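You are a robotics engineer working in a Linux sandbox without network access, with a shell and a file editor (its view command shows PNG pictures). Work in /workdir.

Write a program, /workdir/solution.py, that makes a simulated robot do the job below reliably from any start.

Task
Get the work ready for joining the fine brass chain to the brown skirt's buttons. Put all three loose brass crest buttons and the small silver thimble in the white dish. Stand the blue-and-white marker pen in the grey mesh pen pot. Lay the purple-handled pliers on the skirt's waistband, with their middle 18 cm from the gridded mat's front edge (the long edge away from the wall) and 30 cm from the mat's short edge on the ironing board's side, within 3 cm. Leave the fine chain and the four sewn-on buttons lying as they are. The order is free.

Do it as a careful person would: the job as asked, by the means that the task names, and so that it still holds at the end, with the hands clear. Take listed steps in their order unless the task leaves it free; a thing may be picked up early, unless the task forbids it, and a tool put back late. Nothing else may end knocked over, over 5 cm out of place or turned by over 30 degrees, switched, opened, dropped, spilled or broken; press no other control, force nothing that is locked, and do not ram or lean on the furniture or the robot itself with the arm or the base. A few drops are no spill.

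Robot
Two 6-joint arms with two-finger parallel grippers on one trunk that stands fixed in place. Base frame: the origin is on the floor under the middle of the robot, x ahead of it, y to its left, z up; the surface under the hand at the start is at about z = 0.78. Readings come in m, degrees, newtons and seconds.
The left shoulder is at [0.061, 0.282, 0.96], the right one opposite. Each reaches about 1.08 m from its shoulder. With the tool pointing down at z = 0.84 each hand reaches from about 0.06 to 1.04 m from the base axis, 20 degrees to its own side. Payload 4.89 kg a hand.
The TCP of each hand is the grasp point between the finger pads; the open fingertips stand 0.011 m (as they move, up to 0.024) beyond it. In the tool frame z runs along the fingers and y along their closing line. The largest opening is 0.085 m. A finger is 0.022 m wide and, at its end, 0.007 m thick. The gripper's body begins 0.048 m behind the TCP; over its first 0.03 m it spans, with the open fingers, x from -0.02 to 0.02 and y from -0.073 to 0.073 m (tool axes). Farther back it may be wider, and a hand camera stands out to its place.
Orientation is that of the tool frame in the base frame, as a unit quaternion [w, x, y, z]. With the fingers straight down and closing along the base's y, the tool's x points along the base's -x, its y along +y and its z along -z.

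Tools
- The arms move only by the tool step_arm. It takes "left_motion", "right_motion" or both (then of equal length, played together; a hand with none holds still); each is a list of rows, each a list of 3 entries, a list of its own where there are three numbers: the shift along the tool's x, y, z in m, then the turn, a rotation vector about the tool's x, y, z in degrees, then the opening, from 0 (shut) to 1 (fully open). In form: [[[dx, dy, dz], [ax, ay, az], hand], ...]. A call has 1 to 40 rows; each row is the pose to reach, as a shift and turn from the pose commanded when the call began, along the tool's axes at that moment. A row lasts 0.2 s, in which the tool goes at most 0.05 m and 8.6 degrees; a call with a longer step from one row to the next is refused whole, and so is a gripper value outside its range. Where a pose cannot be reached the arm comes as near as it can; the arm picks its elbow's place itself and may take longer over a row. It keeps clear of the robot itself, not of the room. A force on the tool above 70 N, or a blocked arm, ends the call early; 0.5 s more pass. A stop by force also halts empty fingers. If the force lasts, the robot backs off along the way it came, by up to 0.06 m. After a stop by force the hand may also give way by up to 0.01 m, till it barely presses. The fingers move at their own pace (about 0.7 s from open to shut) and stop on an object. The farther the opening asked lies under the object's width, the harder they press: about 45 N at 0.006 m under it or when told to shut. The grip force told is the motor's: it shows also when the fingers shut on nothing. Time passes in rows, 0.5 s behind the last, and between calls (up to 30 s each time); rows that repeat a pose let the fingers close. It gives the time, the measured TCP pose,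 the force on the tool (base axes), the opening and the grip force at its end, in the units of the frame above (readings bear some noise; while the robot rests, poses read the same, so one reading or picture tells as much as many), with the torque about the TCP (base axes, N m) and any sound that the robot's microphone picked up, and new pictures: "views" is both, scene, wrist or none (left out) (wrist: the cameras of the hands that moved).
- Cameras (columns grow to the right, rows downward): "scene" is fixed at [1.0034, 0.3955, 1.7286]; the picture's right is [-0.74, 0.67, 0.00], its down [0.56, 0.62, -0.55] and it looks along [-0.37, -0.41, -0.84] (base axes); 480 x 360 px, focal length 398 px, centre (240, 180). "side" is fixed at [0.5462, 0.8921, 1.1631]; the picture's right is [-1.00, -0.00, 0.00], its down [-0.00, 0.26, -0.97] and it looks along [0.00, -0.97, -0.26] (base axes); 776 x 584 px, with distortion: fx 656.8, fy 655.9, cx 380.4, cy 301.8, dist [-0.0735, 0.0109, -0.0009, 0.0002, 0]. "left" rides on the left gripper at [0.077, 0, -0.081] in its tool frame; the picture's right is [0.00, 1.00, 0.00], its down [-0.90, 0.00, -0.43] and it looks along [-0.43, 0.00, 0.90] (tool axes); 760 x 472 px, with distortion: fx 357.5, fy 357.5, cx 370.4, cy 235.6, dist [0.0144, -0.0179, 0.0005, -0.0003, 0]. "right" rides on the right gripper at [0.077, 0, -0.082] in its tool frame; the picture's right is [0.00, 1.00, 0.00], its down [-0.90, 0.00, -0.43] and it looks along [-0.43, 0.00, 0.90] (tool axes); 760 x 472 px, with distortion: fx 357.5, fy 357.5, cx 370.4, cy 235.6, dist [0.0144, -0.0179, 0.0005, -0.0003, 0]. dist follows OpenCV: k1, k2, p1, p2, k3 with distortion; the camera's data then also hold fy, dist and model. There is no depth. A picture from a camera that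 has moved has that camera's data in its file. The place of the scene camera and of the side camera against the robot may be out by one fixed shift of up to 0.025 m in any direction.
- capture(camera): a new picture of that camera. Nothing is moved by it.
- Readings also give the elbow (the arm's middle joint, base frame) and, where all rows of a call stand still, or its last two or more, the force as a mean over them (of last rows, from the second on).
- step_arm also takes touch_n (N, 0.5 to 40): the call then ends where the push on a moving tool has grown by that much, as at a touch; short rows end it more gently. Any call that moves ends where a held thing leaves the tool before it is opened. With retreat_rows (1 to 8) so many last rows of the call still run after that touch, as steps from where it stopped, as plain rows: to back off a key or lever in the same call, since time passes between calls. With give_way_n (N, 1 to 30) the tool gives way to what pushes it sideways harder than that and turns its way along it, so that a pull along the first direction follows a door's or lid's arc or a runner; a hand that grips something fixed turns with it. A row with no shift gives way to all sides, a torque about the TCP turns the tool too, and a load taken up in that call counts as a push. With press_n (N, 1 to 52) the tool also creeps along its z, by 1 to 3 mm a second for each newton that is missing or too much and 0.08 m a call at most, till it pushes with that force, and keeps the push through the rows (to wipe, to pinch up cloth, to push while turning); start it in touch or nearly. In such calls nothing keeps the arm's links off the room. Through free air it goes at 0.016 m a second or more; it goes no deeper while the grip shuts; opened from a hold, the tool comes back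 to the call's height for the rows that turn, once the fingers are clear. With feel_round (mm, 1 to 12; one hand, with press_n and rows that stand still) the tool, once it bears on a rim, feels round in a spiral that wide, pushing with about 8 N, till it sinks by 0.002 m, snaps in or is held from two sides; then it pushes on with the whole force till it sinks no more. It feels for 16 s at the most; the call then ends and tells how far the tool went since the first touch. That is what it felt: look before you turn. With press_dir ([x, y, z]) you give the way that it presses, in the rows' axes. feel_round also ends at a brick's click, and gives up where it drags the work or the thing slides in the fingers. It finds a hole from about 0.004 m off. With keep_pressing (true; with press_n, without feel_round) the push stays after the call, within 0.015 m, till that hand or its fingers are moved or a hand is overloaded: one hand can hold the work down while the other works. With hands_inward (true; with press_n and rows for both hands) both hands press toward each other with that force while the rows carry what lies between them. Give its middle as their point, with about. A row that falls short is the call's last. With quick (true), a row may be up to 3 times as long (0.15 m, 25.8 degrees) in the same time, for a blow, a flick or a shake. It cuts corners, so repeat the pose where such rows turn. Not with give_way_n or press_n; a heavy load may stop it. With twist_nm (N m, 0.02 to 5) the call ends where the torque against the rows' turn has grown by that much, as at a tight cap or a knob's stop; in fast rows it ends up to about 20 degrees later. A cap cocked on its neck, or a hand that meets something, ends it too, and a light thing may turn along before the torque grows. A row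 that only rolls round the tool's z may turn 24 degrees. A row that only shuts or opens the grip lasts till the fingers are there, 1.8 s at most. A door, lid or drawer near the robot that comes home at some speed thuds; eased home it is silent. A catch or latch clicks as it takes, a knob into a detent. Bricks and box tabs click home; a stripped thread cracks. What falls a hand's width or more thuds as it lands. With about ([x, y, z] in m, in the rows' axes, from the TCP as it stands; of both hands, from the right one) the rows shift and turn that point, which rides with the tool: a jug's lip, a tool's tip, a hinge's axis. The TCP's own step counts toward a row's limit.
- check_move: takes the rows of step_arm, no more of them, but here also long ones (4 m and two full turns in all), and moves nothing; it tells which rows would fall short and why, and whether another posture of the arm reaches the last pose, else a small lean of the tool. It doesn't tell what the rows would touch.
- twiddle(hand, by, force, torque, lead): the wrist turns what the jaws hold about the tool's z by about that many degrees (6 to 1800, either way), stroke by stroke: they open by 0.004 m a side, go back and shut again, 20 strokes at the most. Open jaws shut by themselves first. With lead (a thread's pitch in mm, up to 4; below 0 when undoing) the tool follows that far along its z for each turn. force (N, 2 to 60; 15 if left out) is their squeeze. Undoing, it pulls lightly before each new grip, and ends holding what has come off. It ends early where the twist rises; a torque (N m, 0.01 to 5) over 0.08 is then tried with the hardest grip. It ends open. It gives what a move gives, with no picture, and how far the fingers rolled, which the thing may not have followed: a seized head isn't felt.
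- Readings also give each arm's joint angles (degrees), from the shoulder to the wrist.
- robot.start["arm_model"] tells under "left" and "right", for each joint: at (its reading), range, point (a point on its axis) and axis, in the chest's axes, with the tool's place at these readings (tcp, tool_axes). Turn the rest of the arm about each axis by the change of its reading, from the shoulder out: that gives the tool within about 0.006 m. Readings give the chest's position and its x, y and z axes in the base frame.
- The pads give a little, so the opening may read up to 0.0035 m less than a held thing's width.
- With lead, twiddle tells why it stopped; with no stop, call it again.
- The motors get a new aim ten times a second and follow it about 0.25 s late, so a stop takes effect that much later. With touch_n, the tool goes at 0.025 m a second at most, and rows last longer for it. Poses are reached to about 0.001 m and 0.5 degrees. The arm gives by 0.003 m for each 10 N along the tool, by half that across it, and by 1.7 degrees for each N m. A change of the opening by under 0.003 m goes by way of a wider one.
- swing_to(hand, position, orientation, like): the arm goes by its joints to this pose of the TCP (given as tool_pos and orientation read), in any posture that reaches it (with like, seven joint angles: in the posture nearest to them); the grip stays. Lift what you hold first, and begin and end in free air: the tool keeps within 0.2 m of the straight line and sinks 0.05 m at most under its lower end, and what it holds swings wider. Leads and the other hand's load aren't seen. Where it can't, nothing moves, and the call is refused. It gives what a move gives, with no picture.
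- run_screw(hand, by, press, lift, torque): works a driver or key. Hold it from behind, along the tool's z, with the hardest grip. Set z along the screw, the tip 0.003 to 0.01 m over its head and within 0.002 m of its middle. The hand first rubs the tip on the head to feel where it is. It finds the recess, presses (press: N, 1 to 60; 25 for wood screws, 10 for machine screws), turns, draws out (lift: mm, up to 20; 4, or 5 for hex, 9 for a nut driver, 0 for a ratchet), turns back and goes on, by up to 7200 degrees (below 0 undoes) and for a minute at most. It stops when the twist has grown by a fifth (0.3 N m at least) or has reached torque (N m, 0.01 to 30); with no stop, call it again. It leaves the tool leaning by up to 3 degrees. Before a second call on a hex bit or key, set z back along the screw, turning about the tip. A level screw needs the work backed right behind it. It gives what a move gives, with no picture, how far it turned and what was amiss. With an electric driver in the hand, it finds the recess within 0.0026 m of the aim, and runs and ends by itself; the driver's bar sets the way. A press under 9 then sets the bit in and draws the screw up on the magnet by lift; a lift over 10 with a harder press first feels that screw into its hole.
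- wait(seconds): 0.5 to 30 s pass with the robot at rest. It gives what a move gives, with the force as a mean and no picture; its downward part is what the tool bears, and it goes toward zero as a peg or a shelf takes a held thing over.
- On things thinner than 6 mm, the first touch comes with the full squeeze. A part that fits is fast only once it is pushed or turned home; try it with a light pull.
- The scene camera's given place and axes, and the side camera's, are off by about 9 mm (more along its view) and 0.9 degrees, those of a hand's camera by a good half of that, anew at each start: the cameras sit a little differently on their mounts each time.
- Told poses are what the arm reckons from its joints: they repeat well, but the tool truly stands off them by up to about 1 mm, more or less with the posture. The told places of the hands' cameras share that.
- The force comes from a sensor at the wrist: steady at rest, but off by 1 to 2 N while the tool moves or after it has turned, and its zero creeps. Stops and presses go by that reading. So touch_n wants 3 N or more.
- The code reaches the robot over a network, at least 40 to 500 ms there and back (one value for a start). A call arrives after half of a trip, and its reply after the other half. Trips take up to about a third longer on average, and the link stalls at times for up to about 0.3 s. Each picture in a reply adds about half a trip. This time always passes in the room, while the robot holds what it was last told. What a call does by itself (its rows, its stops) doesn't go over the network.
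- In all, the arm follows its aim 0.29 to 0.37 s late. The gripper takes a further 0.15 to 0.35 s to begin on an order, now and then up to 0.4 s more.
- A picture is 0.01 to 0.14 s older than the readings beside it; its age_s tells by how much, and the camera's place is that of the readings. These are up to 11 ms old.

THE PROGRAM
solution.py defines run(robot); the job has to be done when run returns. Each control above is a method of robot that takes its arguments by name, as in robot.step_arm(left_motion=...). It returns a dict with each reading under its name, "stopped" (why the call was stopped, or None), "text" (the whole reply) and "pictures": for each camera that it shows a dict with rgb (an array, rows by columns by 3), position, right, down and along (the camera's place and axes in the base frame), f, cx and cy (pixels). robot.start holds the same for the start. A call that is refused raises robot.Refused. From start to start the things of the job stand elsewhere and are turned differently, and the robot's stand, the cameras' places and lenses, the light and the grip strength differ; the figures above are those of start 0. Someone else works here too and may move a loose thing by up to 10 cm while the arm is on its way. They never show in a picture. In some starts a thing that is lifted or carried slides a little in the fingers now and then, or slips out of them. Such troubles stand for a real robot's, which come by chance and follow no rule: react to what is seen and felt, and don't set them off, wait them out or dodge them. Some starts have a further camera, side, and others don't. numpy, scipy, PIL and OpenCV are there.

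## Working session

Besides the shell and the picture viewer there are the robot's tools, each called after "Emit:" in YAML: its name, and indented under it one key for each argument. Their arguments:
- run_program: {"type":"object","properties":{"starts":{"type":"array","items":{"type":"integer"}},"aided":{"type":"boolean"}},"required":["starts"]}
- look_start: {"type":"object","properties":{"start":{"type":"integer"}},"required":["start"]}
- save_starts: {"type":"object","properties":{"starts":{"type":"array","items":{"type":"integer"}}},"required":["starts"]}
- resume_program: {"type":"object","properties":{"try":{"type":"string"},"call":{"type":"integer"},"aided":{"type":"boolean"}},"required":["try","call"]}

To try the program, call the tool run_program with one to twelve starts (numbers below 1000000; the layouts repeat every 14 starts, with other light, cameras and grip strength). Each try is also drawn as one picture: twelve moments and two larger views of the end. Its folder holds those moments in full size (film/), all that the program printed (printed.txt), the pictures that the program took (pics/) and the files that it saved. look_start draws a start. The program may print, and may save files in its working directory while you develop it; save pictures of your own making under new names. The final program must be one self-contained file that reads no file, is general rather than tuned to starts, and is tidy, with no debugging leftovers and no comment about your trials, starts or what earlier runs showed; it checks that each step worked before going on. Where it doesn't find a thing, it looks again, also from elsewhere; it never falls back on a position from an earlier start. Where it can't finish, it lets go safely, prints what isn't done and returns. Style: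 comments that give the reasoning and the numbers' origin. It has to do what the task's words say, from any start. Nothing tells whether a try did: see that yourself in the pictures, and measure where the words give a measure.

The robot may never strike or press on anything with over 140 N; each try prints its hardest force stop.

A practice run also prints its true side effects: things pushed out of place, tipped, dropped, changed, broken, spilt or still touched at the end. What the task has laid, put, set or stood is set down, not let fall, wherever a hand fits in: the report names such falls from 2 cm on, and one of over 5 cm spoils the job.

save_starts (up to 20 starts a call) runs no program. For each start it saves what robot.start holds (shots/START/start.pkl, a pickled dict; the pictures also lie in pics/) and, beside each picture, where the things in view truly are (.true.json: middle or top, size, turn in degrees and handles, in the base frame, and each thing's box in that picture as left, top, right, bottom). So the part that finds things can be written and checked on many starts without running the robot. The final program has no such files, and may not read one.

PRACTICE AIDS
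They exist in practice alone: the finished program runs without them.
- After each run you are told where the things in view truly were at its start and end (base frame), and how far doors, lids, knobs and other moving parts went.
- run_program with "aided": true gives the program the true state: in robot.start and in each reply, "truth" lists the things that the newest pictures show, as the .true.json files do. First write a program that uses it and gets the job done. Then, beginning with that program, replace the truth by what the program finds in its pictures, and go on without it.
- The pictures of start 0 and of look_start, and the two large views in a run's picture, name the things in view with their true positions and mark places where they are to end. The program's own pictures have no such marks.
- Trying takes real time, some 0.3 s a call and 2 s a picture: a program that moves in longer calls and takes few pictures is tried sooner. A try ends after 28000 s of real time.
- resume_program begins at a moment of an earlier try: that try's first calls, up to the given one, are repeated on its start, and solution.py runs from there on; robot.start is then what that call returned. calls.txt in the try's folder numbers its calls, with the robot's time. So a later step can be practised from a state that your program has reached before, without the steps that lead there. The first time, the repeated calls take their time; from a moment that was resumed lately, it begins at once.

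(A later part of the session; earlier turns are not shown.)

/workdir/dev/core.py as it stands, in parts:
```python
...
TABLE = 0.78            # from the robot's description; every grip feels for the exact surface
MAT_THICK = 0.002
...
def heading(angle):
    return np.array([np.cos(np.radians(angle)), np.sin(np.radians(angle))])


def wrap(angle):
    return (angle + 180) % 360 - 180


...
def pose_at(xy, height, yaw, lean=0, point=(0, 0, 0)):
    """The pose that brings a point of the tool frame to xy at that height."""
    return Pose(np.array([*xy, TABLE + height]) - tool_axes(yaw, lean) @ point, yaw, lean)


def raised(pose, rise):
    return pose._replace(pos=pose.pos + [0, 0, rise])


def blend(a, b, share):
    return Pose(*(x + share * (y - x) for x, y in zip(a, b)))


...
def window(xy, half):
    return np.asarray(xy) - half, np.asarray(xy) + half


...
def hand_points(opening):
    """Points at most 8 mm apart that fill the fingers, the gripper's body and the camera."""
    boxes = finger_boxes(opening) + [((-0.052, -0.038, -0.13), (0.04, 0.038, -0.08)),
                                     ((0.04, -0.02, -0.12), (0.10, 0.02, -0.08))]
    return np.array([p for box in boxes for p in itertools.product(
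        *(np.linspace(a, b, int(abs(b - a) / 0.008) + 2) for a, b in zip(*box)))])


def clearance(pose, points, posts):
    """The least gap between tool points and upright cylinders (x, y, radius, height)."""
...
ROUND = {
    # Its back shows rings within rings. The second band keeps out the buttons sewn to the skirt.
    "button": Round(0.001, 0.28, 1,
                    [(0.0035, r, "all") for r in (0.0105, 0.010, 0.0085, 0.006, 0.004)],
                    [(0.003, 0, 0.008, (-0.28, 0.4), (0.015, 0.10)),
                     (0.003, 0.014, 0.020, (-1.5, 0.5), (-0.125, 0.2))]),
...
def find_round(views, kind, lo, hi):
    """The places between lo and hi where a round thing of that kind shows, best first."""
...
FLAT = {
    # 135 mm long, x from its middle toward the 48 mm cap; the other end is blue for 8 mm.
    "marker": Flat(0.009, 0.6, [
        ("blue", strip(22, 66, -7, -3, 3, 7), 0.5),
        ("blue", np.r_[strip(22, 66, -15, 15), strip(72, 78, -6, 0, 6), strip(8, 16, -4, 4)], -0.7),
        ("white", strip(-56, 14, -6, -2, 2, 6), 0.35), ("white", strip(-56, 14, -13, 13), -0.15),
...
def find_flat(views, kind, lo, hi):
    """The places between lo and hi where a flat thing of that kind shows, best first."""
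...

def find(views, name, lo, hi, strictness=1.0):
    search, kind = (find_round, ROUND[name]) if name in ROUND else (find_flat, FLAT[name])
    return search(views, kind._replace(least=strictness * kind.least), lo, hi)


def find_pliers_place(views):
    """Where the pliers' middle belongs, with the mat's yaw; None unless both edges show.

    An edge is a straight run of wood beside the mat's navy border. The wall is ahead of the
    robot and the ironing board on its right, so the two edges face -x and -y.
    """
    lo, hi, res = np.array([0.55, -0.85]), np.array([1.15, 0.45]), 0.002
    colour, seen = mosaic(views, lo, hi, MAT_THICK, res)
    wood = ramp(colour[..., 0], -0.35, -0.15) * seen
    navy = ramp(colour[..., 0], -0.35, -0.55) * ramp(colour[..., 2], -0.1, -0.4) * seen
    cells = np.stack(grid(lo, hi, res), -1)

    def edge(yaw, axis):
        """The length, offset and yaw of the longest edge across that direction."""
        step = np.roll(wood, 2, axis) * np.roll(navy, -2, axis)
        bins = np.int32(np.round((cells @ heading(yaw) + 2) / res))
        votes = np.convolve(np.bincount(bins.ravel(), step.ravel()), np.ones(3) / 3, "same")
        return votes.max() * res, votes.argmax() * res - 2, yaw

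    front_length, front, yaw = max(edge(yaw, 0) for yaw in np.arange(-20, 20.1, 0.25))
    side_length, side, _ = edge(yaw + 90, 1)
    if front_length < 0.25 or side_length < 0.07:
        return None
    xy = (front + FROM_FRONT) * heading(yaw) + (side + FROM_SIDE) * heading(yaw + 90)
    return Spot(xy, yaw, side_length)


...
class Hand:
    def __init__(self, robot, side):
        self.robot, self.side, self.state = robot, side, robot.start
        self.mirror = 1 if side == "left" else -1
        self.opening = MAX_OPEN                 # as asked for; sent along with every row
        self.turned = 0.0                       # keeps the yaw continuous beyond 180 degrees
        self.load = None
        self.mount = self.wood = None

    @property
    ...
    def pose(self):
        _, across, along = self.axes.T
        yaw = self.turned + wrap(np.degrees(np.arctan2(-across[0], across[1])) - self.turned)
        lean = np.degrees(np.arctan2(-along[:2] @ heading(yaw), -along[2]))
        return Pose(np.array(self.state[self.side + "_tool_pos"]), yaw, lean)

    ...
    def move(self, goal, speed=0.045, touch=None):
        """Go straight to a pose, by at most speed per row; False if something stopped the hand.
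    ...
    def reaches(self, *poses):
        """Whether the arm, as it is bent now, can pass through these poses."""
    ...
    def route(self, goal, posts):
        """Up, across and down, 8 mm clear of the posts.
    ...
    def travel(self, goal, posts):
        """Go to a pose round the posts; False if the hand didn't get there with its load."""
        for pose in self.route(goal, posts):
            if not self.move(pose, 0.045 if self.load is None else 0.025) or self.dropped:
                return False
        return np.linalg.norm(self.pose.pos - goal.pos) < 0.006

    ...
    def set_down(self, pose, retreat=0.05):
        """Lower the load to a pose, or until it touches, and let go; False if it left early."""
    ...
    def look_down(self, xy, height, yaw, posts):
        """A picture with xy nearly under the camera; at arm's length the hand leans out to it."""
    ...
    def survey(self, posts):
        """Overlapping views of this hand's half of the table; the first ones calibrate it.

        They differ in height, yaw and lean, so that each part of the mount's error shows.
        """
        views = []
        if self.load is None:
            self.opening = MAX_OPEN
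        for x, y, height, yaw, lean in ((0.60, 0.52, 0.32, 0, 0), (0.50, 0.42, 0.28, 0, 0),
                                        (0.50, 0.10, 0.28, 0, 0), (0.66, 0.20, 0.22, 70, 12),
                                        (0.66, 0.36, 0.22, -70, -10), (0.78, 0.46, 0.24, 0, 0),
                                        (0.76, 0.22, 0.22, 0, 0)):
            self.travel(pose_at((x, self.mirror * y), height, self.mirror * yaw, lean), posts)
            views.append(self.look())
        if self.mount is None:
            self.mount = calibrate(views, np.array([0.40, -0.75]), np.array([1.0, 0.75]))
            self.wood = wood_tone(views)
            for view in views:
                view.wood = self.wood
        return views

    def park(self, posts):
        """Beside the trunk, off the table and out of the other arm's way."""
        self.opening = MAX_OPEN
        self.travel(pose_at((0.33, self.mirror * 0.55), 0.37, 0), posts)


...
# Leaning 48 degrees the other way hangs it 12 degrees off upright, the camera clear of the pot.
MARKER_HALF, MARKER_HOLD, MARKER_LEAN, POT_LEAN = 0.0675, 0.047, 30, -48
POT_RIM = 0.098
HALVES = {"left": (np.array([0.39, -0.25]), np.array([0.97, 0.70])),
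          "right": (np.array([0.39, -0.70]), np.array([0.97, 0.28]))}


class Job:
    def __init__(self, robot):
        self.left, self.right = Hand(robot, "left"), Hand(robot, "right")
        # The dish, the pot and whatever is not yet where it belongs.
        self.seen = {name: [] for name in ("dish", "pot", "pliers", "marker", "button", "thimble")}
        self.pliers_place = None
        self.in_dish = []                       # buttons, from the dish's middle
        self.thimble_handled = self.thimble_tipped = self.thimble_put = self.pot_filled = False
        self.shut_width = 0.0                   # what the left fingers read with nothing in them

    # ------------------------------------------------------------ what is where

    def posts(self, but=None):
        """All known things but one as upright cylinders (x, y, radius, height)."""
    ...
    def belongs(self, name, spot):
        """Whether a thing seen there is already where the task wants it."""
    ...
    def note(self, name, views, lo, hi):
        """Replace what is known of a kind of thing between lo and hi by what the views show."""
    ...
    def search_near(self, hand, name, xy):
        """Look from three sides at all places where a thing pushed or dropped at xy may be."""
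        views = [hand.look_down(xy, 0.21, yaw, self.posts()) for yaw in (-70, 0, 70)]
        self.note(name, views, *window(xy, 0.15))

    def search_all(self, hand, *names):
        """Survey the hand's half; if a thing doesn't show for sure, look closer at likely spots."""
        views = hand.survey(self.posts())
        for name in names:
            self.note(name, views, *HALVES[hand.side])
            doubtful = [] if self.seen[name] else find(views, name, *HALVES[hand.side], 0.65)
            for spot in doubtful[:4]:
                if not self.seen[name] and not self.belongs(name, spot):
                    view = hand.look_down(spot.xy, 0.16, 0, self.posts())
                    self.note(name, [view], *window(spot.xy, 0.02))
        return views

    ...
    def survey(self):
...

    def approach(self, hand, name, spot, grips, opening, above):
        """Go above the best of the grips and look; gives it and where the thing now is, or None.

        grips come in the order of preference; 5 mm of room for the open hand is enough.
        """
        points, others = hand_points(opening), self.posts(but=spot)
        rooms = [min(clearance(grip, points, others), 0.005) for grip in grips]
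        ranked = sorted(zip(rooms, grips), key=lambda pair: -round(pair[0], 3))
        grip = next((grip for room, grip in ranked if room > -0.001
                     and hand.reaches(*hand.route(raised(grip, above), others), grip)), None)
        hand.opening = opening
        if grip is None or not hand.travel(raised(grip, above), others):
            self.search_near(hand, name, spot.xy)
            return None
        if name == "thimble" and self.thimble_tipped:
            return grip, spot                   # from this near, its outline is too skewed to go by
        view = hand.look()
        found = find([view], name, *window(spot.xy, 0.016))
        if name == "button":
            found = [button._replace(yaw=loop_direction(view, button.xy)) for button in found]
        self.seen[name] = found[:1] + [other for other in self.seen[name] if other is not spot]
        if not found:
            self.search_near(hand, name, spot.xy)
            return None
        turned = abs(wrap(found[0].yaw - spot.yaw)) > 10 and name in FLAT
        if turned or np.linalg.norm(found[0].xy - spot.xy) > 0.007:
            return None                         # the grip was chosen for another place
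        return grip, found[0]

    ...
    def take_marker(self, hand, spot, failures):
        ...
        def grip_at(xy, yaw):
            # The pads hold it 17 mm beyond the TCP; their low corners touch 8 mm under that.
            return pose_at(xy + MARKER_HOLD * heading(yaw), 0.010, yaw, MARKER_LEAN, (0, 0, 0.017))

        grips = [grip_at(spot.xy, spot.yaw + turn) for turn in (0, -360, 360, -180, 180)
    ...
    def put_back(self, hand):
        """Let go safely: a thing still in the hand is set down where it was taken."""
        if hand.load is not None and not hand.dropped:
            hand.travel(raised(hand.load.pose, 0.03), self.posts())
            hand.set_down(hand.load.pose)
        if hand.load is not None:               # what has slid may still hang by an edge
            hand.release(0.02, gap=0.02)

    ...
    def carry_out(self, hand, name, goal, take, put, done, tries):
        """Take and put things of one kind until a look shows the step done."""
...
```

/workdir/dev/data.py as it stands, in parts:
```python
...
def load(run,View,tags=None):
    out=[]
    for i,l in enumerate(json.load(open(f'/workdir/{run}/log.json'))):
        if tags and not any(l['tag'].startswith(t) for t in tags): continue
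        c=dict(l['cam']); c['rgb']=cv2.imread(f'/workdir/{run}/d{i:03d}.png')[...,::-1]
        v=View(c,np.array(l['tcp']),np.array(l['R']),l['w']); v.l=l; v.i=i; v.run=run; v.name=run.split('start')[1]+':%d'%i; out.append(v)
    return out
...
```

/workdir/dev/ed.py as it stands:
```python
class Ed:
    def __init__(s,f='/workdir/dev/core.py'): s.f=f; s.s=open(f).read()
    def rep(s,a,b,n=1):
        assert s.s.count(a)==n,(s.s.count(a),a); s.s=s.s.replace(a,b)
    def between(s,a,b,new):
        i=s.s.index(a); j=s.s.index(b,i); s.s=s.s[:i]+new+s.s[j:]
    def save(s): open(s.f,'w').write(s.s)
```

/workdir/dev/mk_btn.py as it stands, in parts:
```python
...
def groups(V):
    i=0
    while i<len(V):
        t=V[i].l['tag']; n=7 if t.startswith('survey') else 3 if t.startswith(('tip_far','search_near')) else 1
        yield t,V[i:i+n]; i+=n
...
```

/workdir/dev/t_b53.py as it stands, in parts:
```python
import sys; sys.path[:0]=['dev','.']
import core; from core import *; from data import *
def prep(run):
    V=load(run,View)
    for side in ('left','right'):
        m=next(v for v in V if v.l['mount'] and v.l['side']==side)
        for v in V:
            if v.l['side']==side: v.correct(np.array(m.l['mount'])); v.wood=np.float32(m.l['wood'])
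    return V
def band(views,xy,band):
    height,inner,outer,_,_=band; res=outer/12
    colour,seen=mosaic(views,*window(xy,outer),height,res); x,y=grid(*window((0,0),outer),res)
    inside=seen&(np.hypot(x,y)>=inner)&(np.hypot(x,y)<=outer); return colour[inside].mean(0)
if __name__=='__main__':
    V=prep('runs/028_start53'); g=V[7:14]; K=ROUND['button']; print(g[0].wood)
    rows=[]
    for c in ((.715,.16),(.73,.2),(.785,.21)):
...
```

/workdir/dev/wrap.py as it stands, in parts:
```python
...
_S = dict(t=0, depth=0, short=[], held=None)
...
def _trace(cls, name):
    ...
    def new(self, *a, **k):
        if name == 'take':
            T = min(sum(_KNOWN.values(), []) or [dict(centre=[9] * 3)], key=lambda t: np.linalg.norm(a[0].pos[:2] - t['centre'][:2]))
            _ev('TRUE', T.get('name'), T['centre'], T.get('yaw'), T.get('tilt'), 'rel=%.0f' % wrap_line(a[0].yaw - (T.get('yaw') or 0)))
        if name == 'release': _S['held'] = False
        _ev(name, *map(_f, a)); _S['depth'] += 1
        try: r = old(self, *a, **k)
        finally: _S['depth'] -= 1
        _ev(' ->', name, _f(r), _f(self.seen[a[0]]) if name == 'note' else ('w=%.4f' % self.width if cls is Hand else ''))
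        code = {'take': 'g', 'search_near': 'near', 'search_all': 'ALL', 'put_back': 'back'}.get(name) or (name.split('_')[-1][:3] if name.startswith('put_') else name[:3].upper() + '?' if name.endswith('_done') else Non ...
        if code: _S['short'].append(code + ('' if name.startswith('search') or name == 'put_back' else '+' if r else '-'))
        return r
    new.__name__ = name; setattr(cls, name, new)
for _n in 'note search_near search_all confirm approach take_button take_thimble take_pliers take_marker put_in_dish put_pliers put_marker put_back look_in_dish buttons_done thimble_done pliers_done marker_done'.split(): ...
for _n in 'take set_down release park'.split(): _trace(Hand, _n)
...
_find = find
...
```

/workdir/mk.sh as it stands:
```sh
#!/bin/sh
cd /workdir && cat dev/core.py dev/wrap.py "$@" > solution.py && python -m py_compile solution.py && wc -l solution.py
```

```bash
cd /workdir; cat > dev/t_btn2.py <<'E'
import pickle,numpy as np,collections
O=[o for o in pickle.load(open('/tmp/btn.pkl','rb')) if not o['indish'] and np.isfinite(o['a']).all() and np.isfinite(o['b']).all()]
tr=lambda o:o['name']=='spare crest button' and o['d']<.006
amb=lambda o:o['name']=='spare crest button' and o['d']<.025 and not tr(o)
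for n in (7,3,1):
    T=[o for o in O if tr(o) and o['n']==n]; print('n',n,len(T))
    for k,f in dict(score=lambda o:o['score'],warm=lambda o:o['a'][0],green=lambda o:o['a'][1],dwarm=lambda o:o['a'][0]-o['b'][0],dgreen=lambda o:o['a'][1]-o['b'][1],bgreen=lambda o:o['b'][1],bwarm=lambda o:o['b'][0]).items():
        x=np.sort([f(o) for o in T]); print('  ',k,x[:6].round(3),'med',np.median(x).round(3),x[-3:].round(3))
for least in (.28,.18):
  for tag,rule in dict(now=lambda o:-.28<o['a'][0]<.4 and .015<o['a'][1]<.1,wide=lambda o:-.35<o['a'][0]<.4 and -.01<o['a'][1]<.1,wider=lambda o:-.40<o['a'][0]<.4 and -.025<o['a'][1]<.12).items():
    F=[o for o in O if not tr(o) and not amb(o) and o['score']>least and rule(o) and o['b'][1]>-.125]
    print(least,tag,len(F),collections.Counter((o['name'] if o['d']<.03 else 'other',o['n']) for o in F).most_common(8))
    if least==.28: print('    ',[(o['v'],o['name'][:7],round(o['d'],3),round(float(o['score']),2),o['xy'].round(2).tolist(),o['a'][:2].round(2).tolist()) for o in sorted(F,key=lambda o:-o['score'])[:8]])
S=[o for o in O if o['name']=='sewn crest button' and o['d']<.006]
for n in (7,3): x=np.sort([o['b'][1] for o in S if o['n']==n]); print('sewn',n,len(x),x[-8:].round(3), np.sort([o['score'] for o in S if o['n']==n])[-5:])
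E
python dev/t_btn2.py
```

```text
n 7 210
   score [0.455 0.478 0.517 0.521 0.523 0.528] med 0.591 [0.637 0.652 0.656]
   warm [-0.239 -0.238 -0.204 -0.173 -0.171 -0.168] med -0.036 [0.071 0.079 0.091]
   green [0.007 0.007 0.018 0.026 0.028 0.029] med 0.051 [0.07  0.07  0.071]
   dwarm [-0.134 -0.052  0.267  0.269  0.299  0.358] med 0.493 [0.596 0.622 0.627]
   dgreen [0.044 0.045 0.056 0.057 0.062 0.068] med 0.096 [0.117 0.118 0.119]
   bgreen [-0.064 -0.062 -0.062 -0.061 -0.061 -0.06 ] med -0.043 [-0.019 -0.006  0.006]
   bwarm [-0.625 -0.609 -0.608 -0.606 -0.605 -0.604] med -0.527 [-0.426 -0.121 -0.034]
n 3 85
   score [0.337 0.338 0.349 0.38  0.39  0.407] med 0.582 [0.698 0.723 0.743]
   warm [-0.296 -0.269 -0.263 -0.228 -0.22  -0.215] med -0.073 [0.045 0.047 0.092]
   green [0.025 0.026 0.028 0.03  0.03  0.031] med 0.046 [0.063 0.064 0.065]
   dwarm [-0.249 -0.244 -0.219 -0.214 -0.192 -0.159] med 0.441 [0.571 0.576 0.615]
   dgreen [0.029 0.031 0.035 0.035 0.036 0.04 ] med 0.084 [0.11  0.11  0.112]
   bgreen [-0.059 -0.055 -0.055 -0.055 -0.054 -0.051] med -0.036 [0.003 0.004 0.005]
   bwarm [-0.609 -0.602 -0.602 -0.601 -0.587 -0.586] med -0.503 [0.014 0.027 0.045]
n 1 350
   score [0.327 0.342 0.346 0.349 0.35  0.358] med 0.53 [0.663 0.682 0.739]
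   warm [-0.126 -0.122 -0.119 -0.118 -0.115 -0.114] med 0.014 [0.204 0.205 0.209]
   green [0.03  0.034 0.036 0.037 0.038 0.04 ] med 0.06 [0.072 0.073 0.075]
   dwarm [-0.149 -0.146 -0.146 -0.125 -0.116 -0.115] med 0.543 [0.707 0.721 0.739]
   dgreen [0.038 0.038 0.038 0.039 0.039 0.039] med 0.098 [0.12  0.121 0.128]
   bgreen [-0.065 -0.061 -0.06  -0.059 -0.059 -0.059] med -0.041 [0.007 0.009 0.009]
   bwarm [-0.65  -0.633 -0.632 -0.63  -0.63  -0.627] med -0.537 [0.091 0.116 0.117]
0.28 now 0 []
     []
0.28 wide 17 [(('thimble', 7), 9), (('thimble', 3), 8)]
     [('44:7', 'thimble', np.float64(0.001), 0.55, [0.53, 0.53], [-0.10999999940395355, -0.0]), ('44:45', 'thimble', np.float64(0.0), 0.55, [0.53, 0.53], [-0.10000000149011612, -0.0]), ('44:7', 'thimble', np.float64(0.001), 0.55, [0.53, 0.53], [-0.10000000149011612, -0.0]), ('44:0', 'thimble', np.float64(0.0), 0.53, [0.53, 0.53], [-0.10999999940395355, -0.0]), ('47:24', 'thimble', np.float64(0.001), 0.37, [0.69, 0.23], [-0.07000000029802322, -0.009999999776482582]), ('43:29', 'thimble', np.float64(0.011), 0.35, [0.66, 0.31], [0.05999999865889549, -0.009999999776482582]), ('44:48', 'thimble', np.float64(0.004), 0.35, [0.54, 0.54], [-0.1599999964237213, -0.009999999776482582]), ('38:16', 'thimble', np.float64(0.007), 0.33, [0.57, 0.28], [0.03999999910593033, 0.009999999776482582])]
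0.28 wider 68 [(('thimble', 3), 37), (('thimble', 7), 22), (('other', 7), 9)]
     [('44:70', 'thimble', np.float64(0.001), 0.63, [0.54, 0.45], [-0.18000000715255737, -0.019999999552965164]), ('44:40', 'thimble', np.float64(0.001), 0.6, [0.54, 0.45], [-0.17000000178813934, -0.019999999552965164]), ('44:44', 'thimble', np.float64(0.0), 0.59, [0.55, 0.45], [-0.17000000178813934, -0.019999999552965164]), ('44:66', 'thimble', np.float64(0.001), 0.56, [0.57, 0.45], [-0.18000000715255737, -0.019999999552965164]), ('44:7', 'thimble', np.float64(0.001), 0.55, [0.53, 0.53], [-0.10999999940395355, -0.0]), ('44:45', 'thimble', np.float64(0.0), 0.55, [0.53, 0.53], [-0.10000000149011612, -0.0]), ('44:7', 'thimble', np.float64(0.001), 0.55, [0.53, 0.53], [-0.10000000149011612, -0.0]), ('44:0', 'thimble', np.float64(0.0), 0.53, [0.53, 0.53], [-0.10999999940395355, -0.0])]
0.18 now 9 [(('marking chalk', 7), 4), (('other', 3), 2), (('other', 7), 2), (('marking chalk', 3), 1)]
0.18 wide 808 [(('other', 7), 478), (('other', 3), 184), (('thimble', 3), 31), (('thimble', 7), 27), (('chain-nose pliers', 7), 26), (('fabric marker', 7), 16), (('chain-nose pliers grip', 3), 16), (('chain-nose pliers grip', 7), 10)]
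0.18 wider 1061 [(('other', 7), 558), (('other', 3), 214), (('thimble', 3), 88), (('thimble', 7), 78), (('chain-nose pliers', 7), 32), (('chain-nose pliers grip', 7), 21), (('fabric marker', 7), 21), (('chain-nose pliers grip', 3), 21)]
sewn 7 101 [-0.156 -0.156 -0.156 -0.155 -0.154 -0.154 -0.153 -0.152] [0.4188157  0.42382824 0.43184626 0.43586797 0.463045  ]
sewn 3 0 [] []
```

```bash
cd /workdir; cat > dev/mk_aud.py <<'E'
import sys; sys.path[:0]=['dev','.']
from t_b53 import *
from mk_btn import groups
from multiprocessing import Pool
N={'thimble':'thimble','dish':'white dish','pot':'pen pot','marker':'fabric marker','pliers':'chain-nose pliers'}
def work(run):
    cv2.setNumThreads(1)
    try: V=prep(run)
    except Exception as e: return []
    out=[]
    for t,g in groups(V):
        T=[x for v in g for x in v.l['truth']]; side=g[0].l['side']
        for name,full in N.items():
            if (side=='left')!=(name in('thimble','dish')): continue
            X=[x for x in T if x['name']==full]
            if not X: continue
            x=X[-1]; c=np.array(x['centre'][:2])
            if name in('thimble',) and x['tilt']>20 or name=='marker' and x['centre'][2]>.8: continue
            if name=='thimble' and any(y['name']=='white dish' and np.linalg.norm(c-y['centre'][:2])<.05 for y in T): continue
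            if len(g)==3 and np.abs(c-np.array(g[1].l['tcp'][:2])).max()>.11: continue
            if len(g)==1 and not (t.startswith('approach<take_'+name) or name=='dish' and t.startswith(('put_in_dish','look_in_dish')) or name=='pot' and t.startswith(('put_marker','marker_done')) or name=='pliers' and t.startswith('pliers_done')): continue
            if name=='pliers': c=c+.023*heading(x['yaw']-11+0)*0
            if name in ROUND:
                K=ROUND[name]; S=find_round(g,K._replace(bands=[],least=.1),*window(c,.012))
                if S: out.append(dict(name=name,v=g[0].name,run=run,n=len(g),t=t[:12],score=S[0].score,err=np.linalg.norm(S[0].xy-c),a=band(g,S[0].xy,K.bands[0])))
            else:
                S=find(g,name,*window(c,.04),.5); out.append(dict(name=name,v=g[0].name,run=run,n=len(g),t=t[:12],score=S[0].score if S else 0,err=0,a=np.zeros(3)))
    return out
if __name__=='__main__':
    R=[r for r in sorted(glob.glob('runs/0[12]*_start*')) if os.path.exists(r+'/log.json') and r>='runs/015']
    with Pool(2) as p: O=sum(p.map(work,R,1),[])
    pickle.dump(O,open('/tmp/aud.pkl','wb'))
    for name in N:
        for key in sorted({(o['n'],o['t'] if o['n']==1 else '') for o in O if o['name']==name}):
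            X=[o for o in O if o['name']==name and (o['n'],o['t'] if o['n']==1 else '')==key and o['err']<.006]
            if not X: continue
            s=np.sort([o['score'] for o in X]); w=np.sort([o['a'][0] for o in X]); gr=np.sort([o['a'][1] for o in X])
            print(name,key,len(X),'score',s[:4].round(2),*(['warm',w[[0,1,-2,-1]].round(2),'green',gr[[0,1,-2,-1]].round(3)] if name in ROUND and len(X)>1 else []))
E
time python dev/mk_aud.py 2>&1 | grep -v Warn | tail -30; grep -n '"thimble": Round' -A12 dev/core.py | grep -E '\(0.011, 0,|0.016, 0.034|0.097, 0.035'
```

```text
  inside=seen&(np.hypot(x,y)>=inner)&(np.hypot(x,y)<=outer); return colour[inside].mean(0)
  ret = um.true_divide(
thimble (1, 'approach<tak') 32 score [0.33 0.57 0.57 0.59] warm [-0.36 -0.35 -0.1    nan] green [-0.041 -0.039 -0.003    nan]
thimble (3, '') 6 score [0.55 0.64 0.64 0.64] warm [-0.37 -0.33 -0.23 -0.17] green [-0.043 -0.042 -0.029 -0.019]
thimble (7, '') 33 score [0.41 0.46 0.46 0.49] warm [-0.36 -0.35 -0.17 -0.16] green [-0.049 -0.045 -0.017 -0.012]
dish (1, 'look_in_dish') 203 score [0.86 0.86 0.87 0.87] warm [-0.42 -0.42 -0.3  -0.29] green [-0.06  -0.059 -0.019 -0.018]
dish (1, 'put_in_dish<') 110 score [0.84 0.84 0.85 0.86] warm [-0.4  -0.4  -0.27 -0.27] green [-0.06  -0.053 -0.02  -0.019]
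dish (7, '') 37 score [0.88 0.88 0.89 0.91] warm [-0.44 -0.42 -0.32 -0.31] green [-0.054 -0.048 -0.032 -0.02 ]
pot (1, 'marker_done<') 76 score [0.62 0.63 0.63 0.63] warm [-0.47 -0.47 -0.27 -0.27] green [-0.078 -0.078 -0.043 -0.041]
pot (1, 'put_marker<c') 27 score [0.68 0.71 0.72 0.72] warm [-0.41 -0.4  -0.24 -0.23] green [-0.069 -0.058 -0.041 -0.04 ]
pot (3, '') 21 score [0.7 0.7 0.7 0.7] warm [-0.48 -0.37 -0.36 -0.32] green [-0.058 -0.055 -0.05  -0.048]
pot (7, '') 37 score [0.58 0.59 0.59 0.59] warm [-0.47 -0.47 -0.28 -0.25] green [-0.066 -0.06  -0.042 -0.039]
marker (1, 'approach<tak') 35 score [0.65 0.66 0.69 0.77]
marker (3, '') 26 score [0.78 0.83 0.91 0.91]
marker (7, '') 28 score [0.8  0.84 0.85 0.85]
pliers (1, 'approach<tak') 31 score [0.6  0.82 0.85 0.85]
pliers (1, 'pliers_done<') 56 score [0.79 0.8  0.82 0.83]
pliers (7, '') 37 score [0.67 0.67 0.67 0.68]
279-                     [(0.011, 0, 0.005, (-0.54, 0.08), (-0.065, 0.012))]),
281-                  [(0.016, 0.034, 0.045, (-0.62, -0.2), (-0.12, 0.03))]),
285-                 [(0.097, 0.035, 0.040, (-0.72, -0.12), (-0.12, 0.03))]),
real	0m31.641s
user	0m58.434s
sys	0m2.373s
```

```bash
cd /workdir; python - <<'E'
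import sys; sys.path.insert(0,'dev')
from ed import Ed
e=Ed()
# ---- doubtful search with slack in the colours, varied surveys
e.between('def find(views, name, lo, hi, strictness=1.0):','def find_pliers_place','''def find(views, name, lo, hi, strictness=1.0, slack=0.0):
    """strictness scales the least score; slack widens the greens that a round thing may have."""
    if name in FLAT:
        return find_flat(views, FLAT[name]._replace(least=strictness * FLAT[name].least), lo, hi)
    kind = ROUND[name]
    bands = [(*band, np.add(green, [-slack, slack])) for *band, green in kind.bands]
    return find_round(views, kind._replace(least=strictness * kind.least, bands=bands), lo, hi)


''')
e.between('''            doubtful = [] if self.seen[name]''','''        return views

    def confirm''','''            if self.seen[name]:
                continue
            # Shade weakens an outline, and the lamp's glare washes out a colour.
            doubtful = [spot for spot in find(views, name, *HALVES[hand.side], 0.65, 0.02)
                        if not self.belongs(name, spot)]
            for spot in doubtful[:6]:
                if not self.seen[name]:
                    view = hand.look_down(spot.xy, 0.16, 0, self.posts())
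                    self.note(name, [view], *window(spot.xy, 0.02))
''')
e.rep('''        They differ in height, yaw and lean, so that each part of the mount's error shows.
        """
        views = []
''','''        They differ in height, yaw and lean, so that each part of the mount's error shows.
        Each later survey is shifted another way, so that glare and shade fall elsewhere.
        """
        views, shift = [], 0.06 * min(self.surveys, 1) * heading(140 * self.surveys)
        self.surveys += 1
''')
e.rep('''            self.travel(pose_at((x, self.mirror * y), height, self.mirror * yaw, lean), posts)
''','''            xy = shift + (x, self.mirror * y)
            self.travel(pose_at(xy, height, self.mirror * yaw, lean), posts)
''')
e.rep('''        self.load = None
        self.mount = self.wood = None
''','''        self.load = self.mount = self.wood = None
        self.surveys = 0
''')
# ---- pull clear
e.between('''    def approach(self, hand, name, spot, grips, opening, above):''','''        if name == "thimble" and self.thimble_tipped:''','''    def go_above(self, hand, spot, grips, opening, above):
        """Go above the best of the grips and give it; None if none has room and is in reach.

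        grips come in the order of preference; 5 mm of room for the open hand is enough.
        """
        points, others = hand_points(opening), self.posts(but=spot)
        rooms = [min(clearance(grip, points, others), 0.005) for grip in grips]
        ranked = sorted(zip(rooms, grips), key=lambda pair: -round(pair[0], 3))
        grip = next((grip for room, grip in ranked if room > -0.001
                     and hand.reaches(*hand.route(raised(grip, above), others), grip)), None)
        hand.opening = opening
        return grip if grip and hand.travel(raised(grip, above), others) else None

    def pull_clear(self, hand, name, spot):
        """Shift a long thing that lies too near another for its proper grip.

        The hand pinches one of its ends and leans out from there. It goes sideways or away from
        the table's edge, and just far enough: the taller a neighbour, the more room it takes.
        """
        frame, others = [heading(spot.yaw), heading(spot.yaw + 90)], self.posts(but=spot)
        grips = [leaning_grip(spot.xy + end, yaw, lean)
                 for yaw in sorted((spot.yaw, wrap(spot.yaw + 180)), key=abs)
                 for end in np.array(ENDS[name]) @ frame for lean in (-GRIP_LEAN, GRIP_LEAN)]
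        grip = self.go_above(hand, spot, grips, 0.036, 0.04)
        middles = np.array([(*post[:2], TABLE) for post in self.posts() if post not in others])
        if not grip or not hand.take(grip, 0.002, (0.0,), (0.002, 0.026), middles):
            return
        here, points = hand.pose, np.r_[hand_points(hand.width), hand.load.points]
        widened = [(x, y, radius + 0.02 + 0.7 * height, 1) for x, y, radius, height in others]
        places = [here._replace(pos=here.pos + [*(far * heading(way)), 0])
                  for far in (0.04, 0.07, 0.10, 0.13) for way in (90, -90, 60, -60, 30, -30, 0)]
        places = [place for place in places if all(
            clearance(blend(here, place, share / 12), points, others) > 0 for share in range(1, 13))]
        place = max(places, default=here,
                    key=lambda place: min(clearance(place, hand.load.points, widened), 0))
        hand.move(place, 0.015)
        if not hand.set_down(raised(hand.pose, hand.load.pose.pos[2] - here.pos[2])):
            self.put_back(hand)

    def approach(self, hand, name, spot, grips, opening, above):
        """Go above the best grip and look; gives the grip and where the thing now is, or None."""
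        grip = self.go_above(hand, spot, grips, opening, above)
        if not grip:
            if name in ENDS:
                self.pull_clear(hand, name, spot)
            self.search_near(hand, name, spot.xy)
            return None
''')
e.rep('''        found = find([view], name, *window(spot.xy, 0.016))
''','''        found = find([view], name, *window(spot.xy, 0.016), 0.8)        # it is expected just here
''')
e.rep('''            # The pads hold it 17 mm beyond the TCP; their low corners touch 8 mm under that.
            return pose_at(xy + MARKER_HOLD * heading(yaw), 0.010, yaw, MARKER_LEAN, (0, 0, 0.017))
''','''            return leaning_grip(xy + MARKER_HOLD * heading(yaw), yaw, GRIP_LEAN)
''')
e.rep("MARKER_HALF, MARKER_HOLD, MARKER_LEAN, POT_LEAN","MARKER_HALF, MARKER_HOLD, GRIP_LEAN, POT_LEAN")
e.rep('''POT_RIM = 0.098
''','''POT_RIM = 0.098
# Where else a long thing can be pinched: the marker's ends, the pliers' nose and each handle.
ENDS = {"marker": [(0.052, 0), (-0.052, 0)],
        "pliers": [(-0.064, 0.0225), (-0.064, -0.0225), (0.012, 0)]}
''')
e.rep('''

class Job:
''','''

def leaning_grip(xy, yaw, lean):
    """The pads hold 17 mm beyond the TCP; leaning, their low corners are 8 mm under that."""
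    return pose_at(xy, MAT_THICK + 0.008, yaw, lean, (0, 0, 0.017))


class Job:
''')
e.save()
s=open('dev/wrap.py').read()
s=s.replace("def find(views, name, lo, hi, strictness=1.0):\n    r = _find(views, name, lo, hi, strictness)","def find(views, name, lo, hi, strictness=1.0, slack=0.0):\n    r = _find(views, name, lo, hi, strictness, slack)")
s=s.replace("'note search_near","'pull_clear note search_near").replace("'put_back': 'back'}","'put_back': 'back', 'pull_clear': 'PULL'}").replace("name.startswith('search') or name == 'put_back'","name.startswith('search') or name in ('put_back', 'pull_clear')")
open('dev/wrap.py','w').write(s)
E
cat > dev/x_block.py <<'E'


def _run(robot):
    job = Job(robot); H = job.right; job.survey(); job.left.park([])
    rng = np.random.default_rng(int(abs(robot.start['left_tool_pos'][0]) * 1e6))
    def block(name):
        """pinch the thing and lay it close beside the pot, abeam of its grip"""
        job.search_near(H, name, job.seen[name][0].xy)
        spot = job.seen[name][0]; pot = job.seen['pot'][0].xy; others = job.posts(but=spot); frame = np.array([heading(spot.yaw), heading(spot.yaw + 90)])
        mid = np.array([(*p[:2], TABLE) for p in job.posts() if p not in others]); own = [p for p in job.posts() if p not in others]
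        for _ in range(3000):
            rel = np.array([rng.uniform(-.035, .02), rng.choice([-1, 1]) * rng.uniform(.056, .085)]); new = pot - rel @ frame; sh = new - spot.xy
            if (mid[:, 0] + sh[0]).min() < job.pliers_place.xy[0] - .43: continue
            if min(np.hypot(p[0] + sh[0] - o[0], p[1] + sh[1] - o[1]) - p[2] - o[2] for p in own for o in others) < .002: continue
            end = ENDS[name][rng.integers(len(ENDS[name]))]; yaw = wrap(spot.yaw + 180 * rng.integers(2))
            g = leaning_grip(spot.xy + np.array(end) @ frame, yaw, rng.choice([-30, 30])); q = g._replace(pos=g.pos + [*sh, 0])
            if min(clearance(p, hand_points(.036), others) for p in (g, q)) > .004 and H.reaches(raised(g, .1), g, raised(q, .1), q): break
        else: _S['short'].append('[no block]'); return
        H.opening = .036; H.travel(raised(g, .04), others)
        if H.take(g, .002, (0.,), (.002, .026), mid):
            H.travel(raised(q, .03), others); H.set_down(raised(q, H.load.pose.pos[2] - g.pos[2])) or job.put_back(H)
        job.search_near(H, name, new); _S['short'].append('[blocked %s]' % np.round(rel, 3))
    for name, goal, take, put, done in (('pliers', 'mat', job.take_pliers, job.put_pliers, job.pliers_done), ('marker', 'pot', job.take_marker, job.put_marker, job.marker_done)):
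        block(name); print(name, job.carry_out(H, name, goal, take, put, done, 6))
E
./mk.sh dev/x_block.py; awk 'length>100{print FILENAME": "FNR": "length": "$0}' dev/core.py
```

```text
1298 solution.py
dev/core.py: 858: 101:             clearance(blend(here, place, share / 12), points, others) > 0 for share in range(1, 13))]
```

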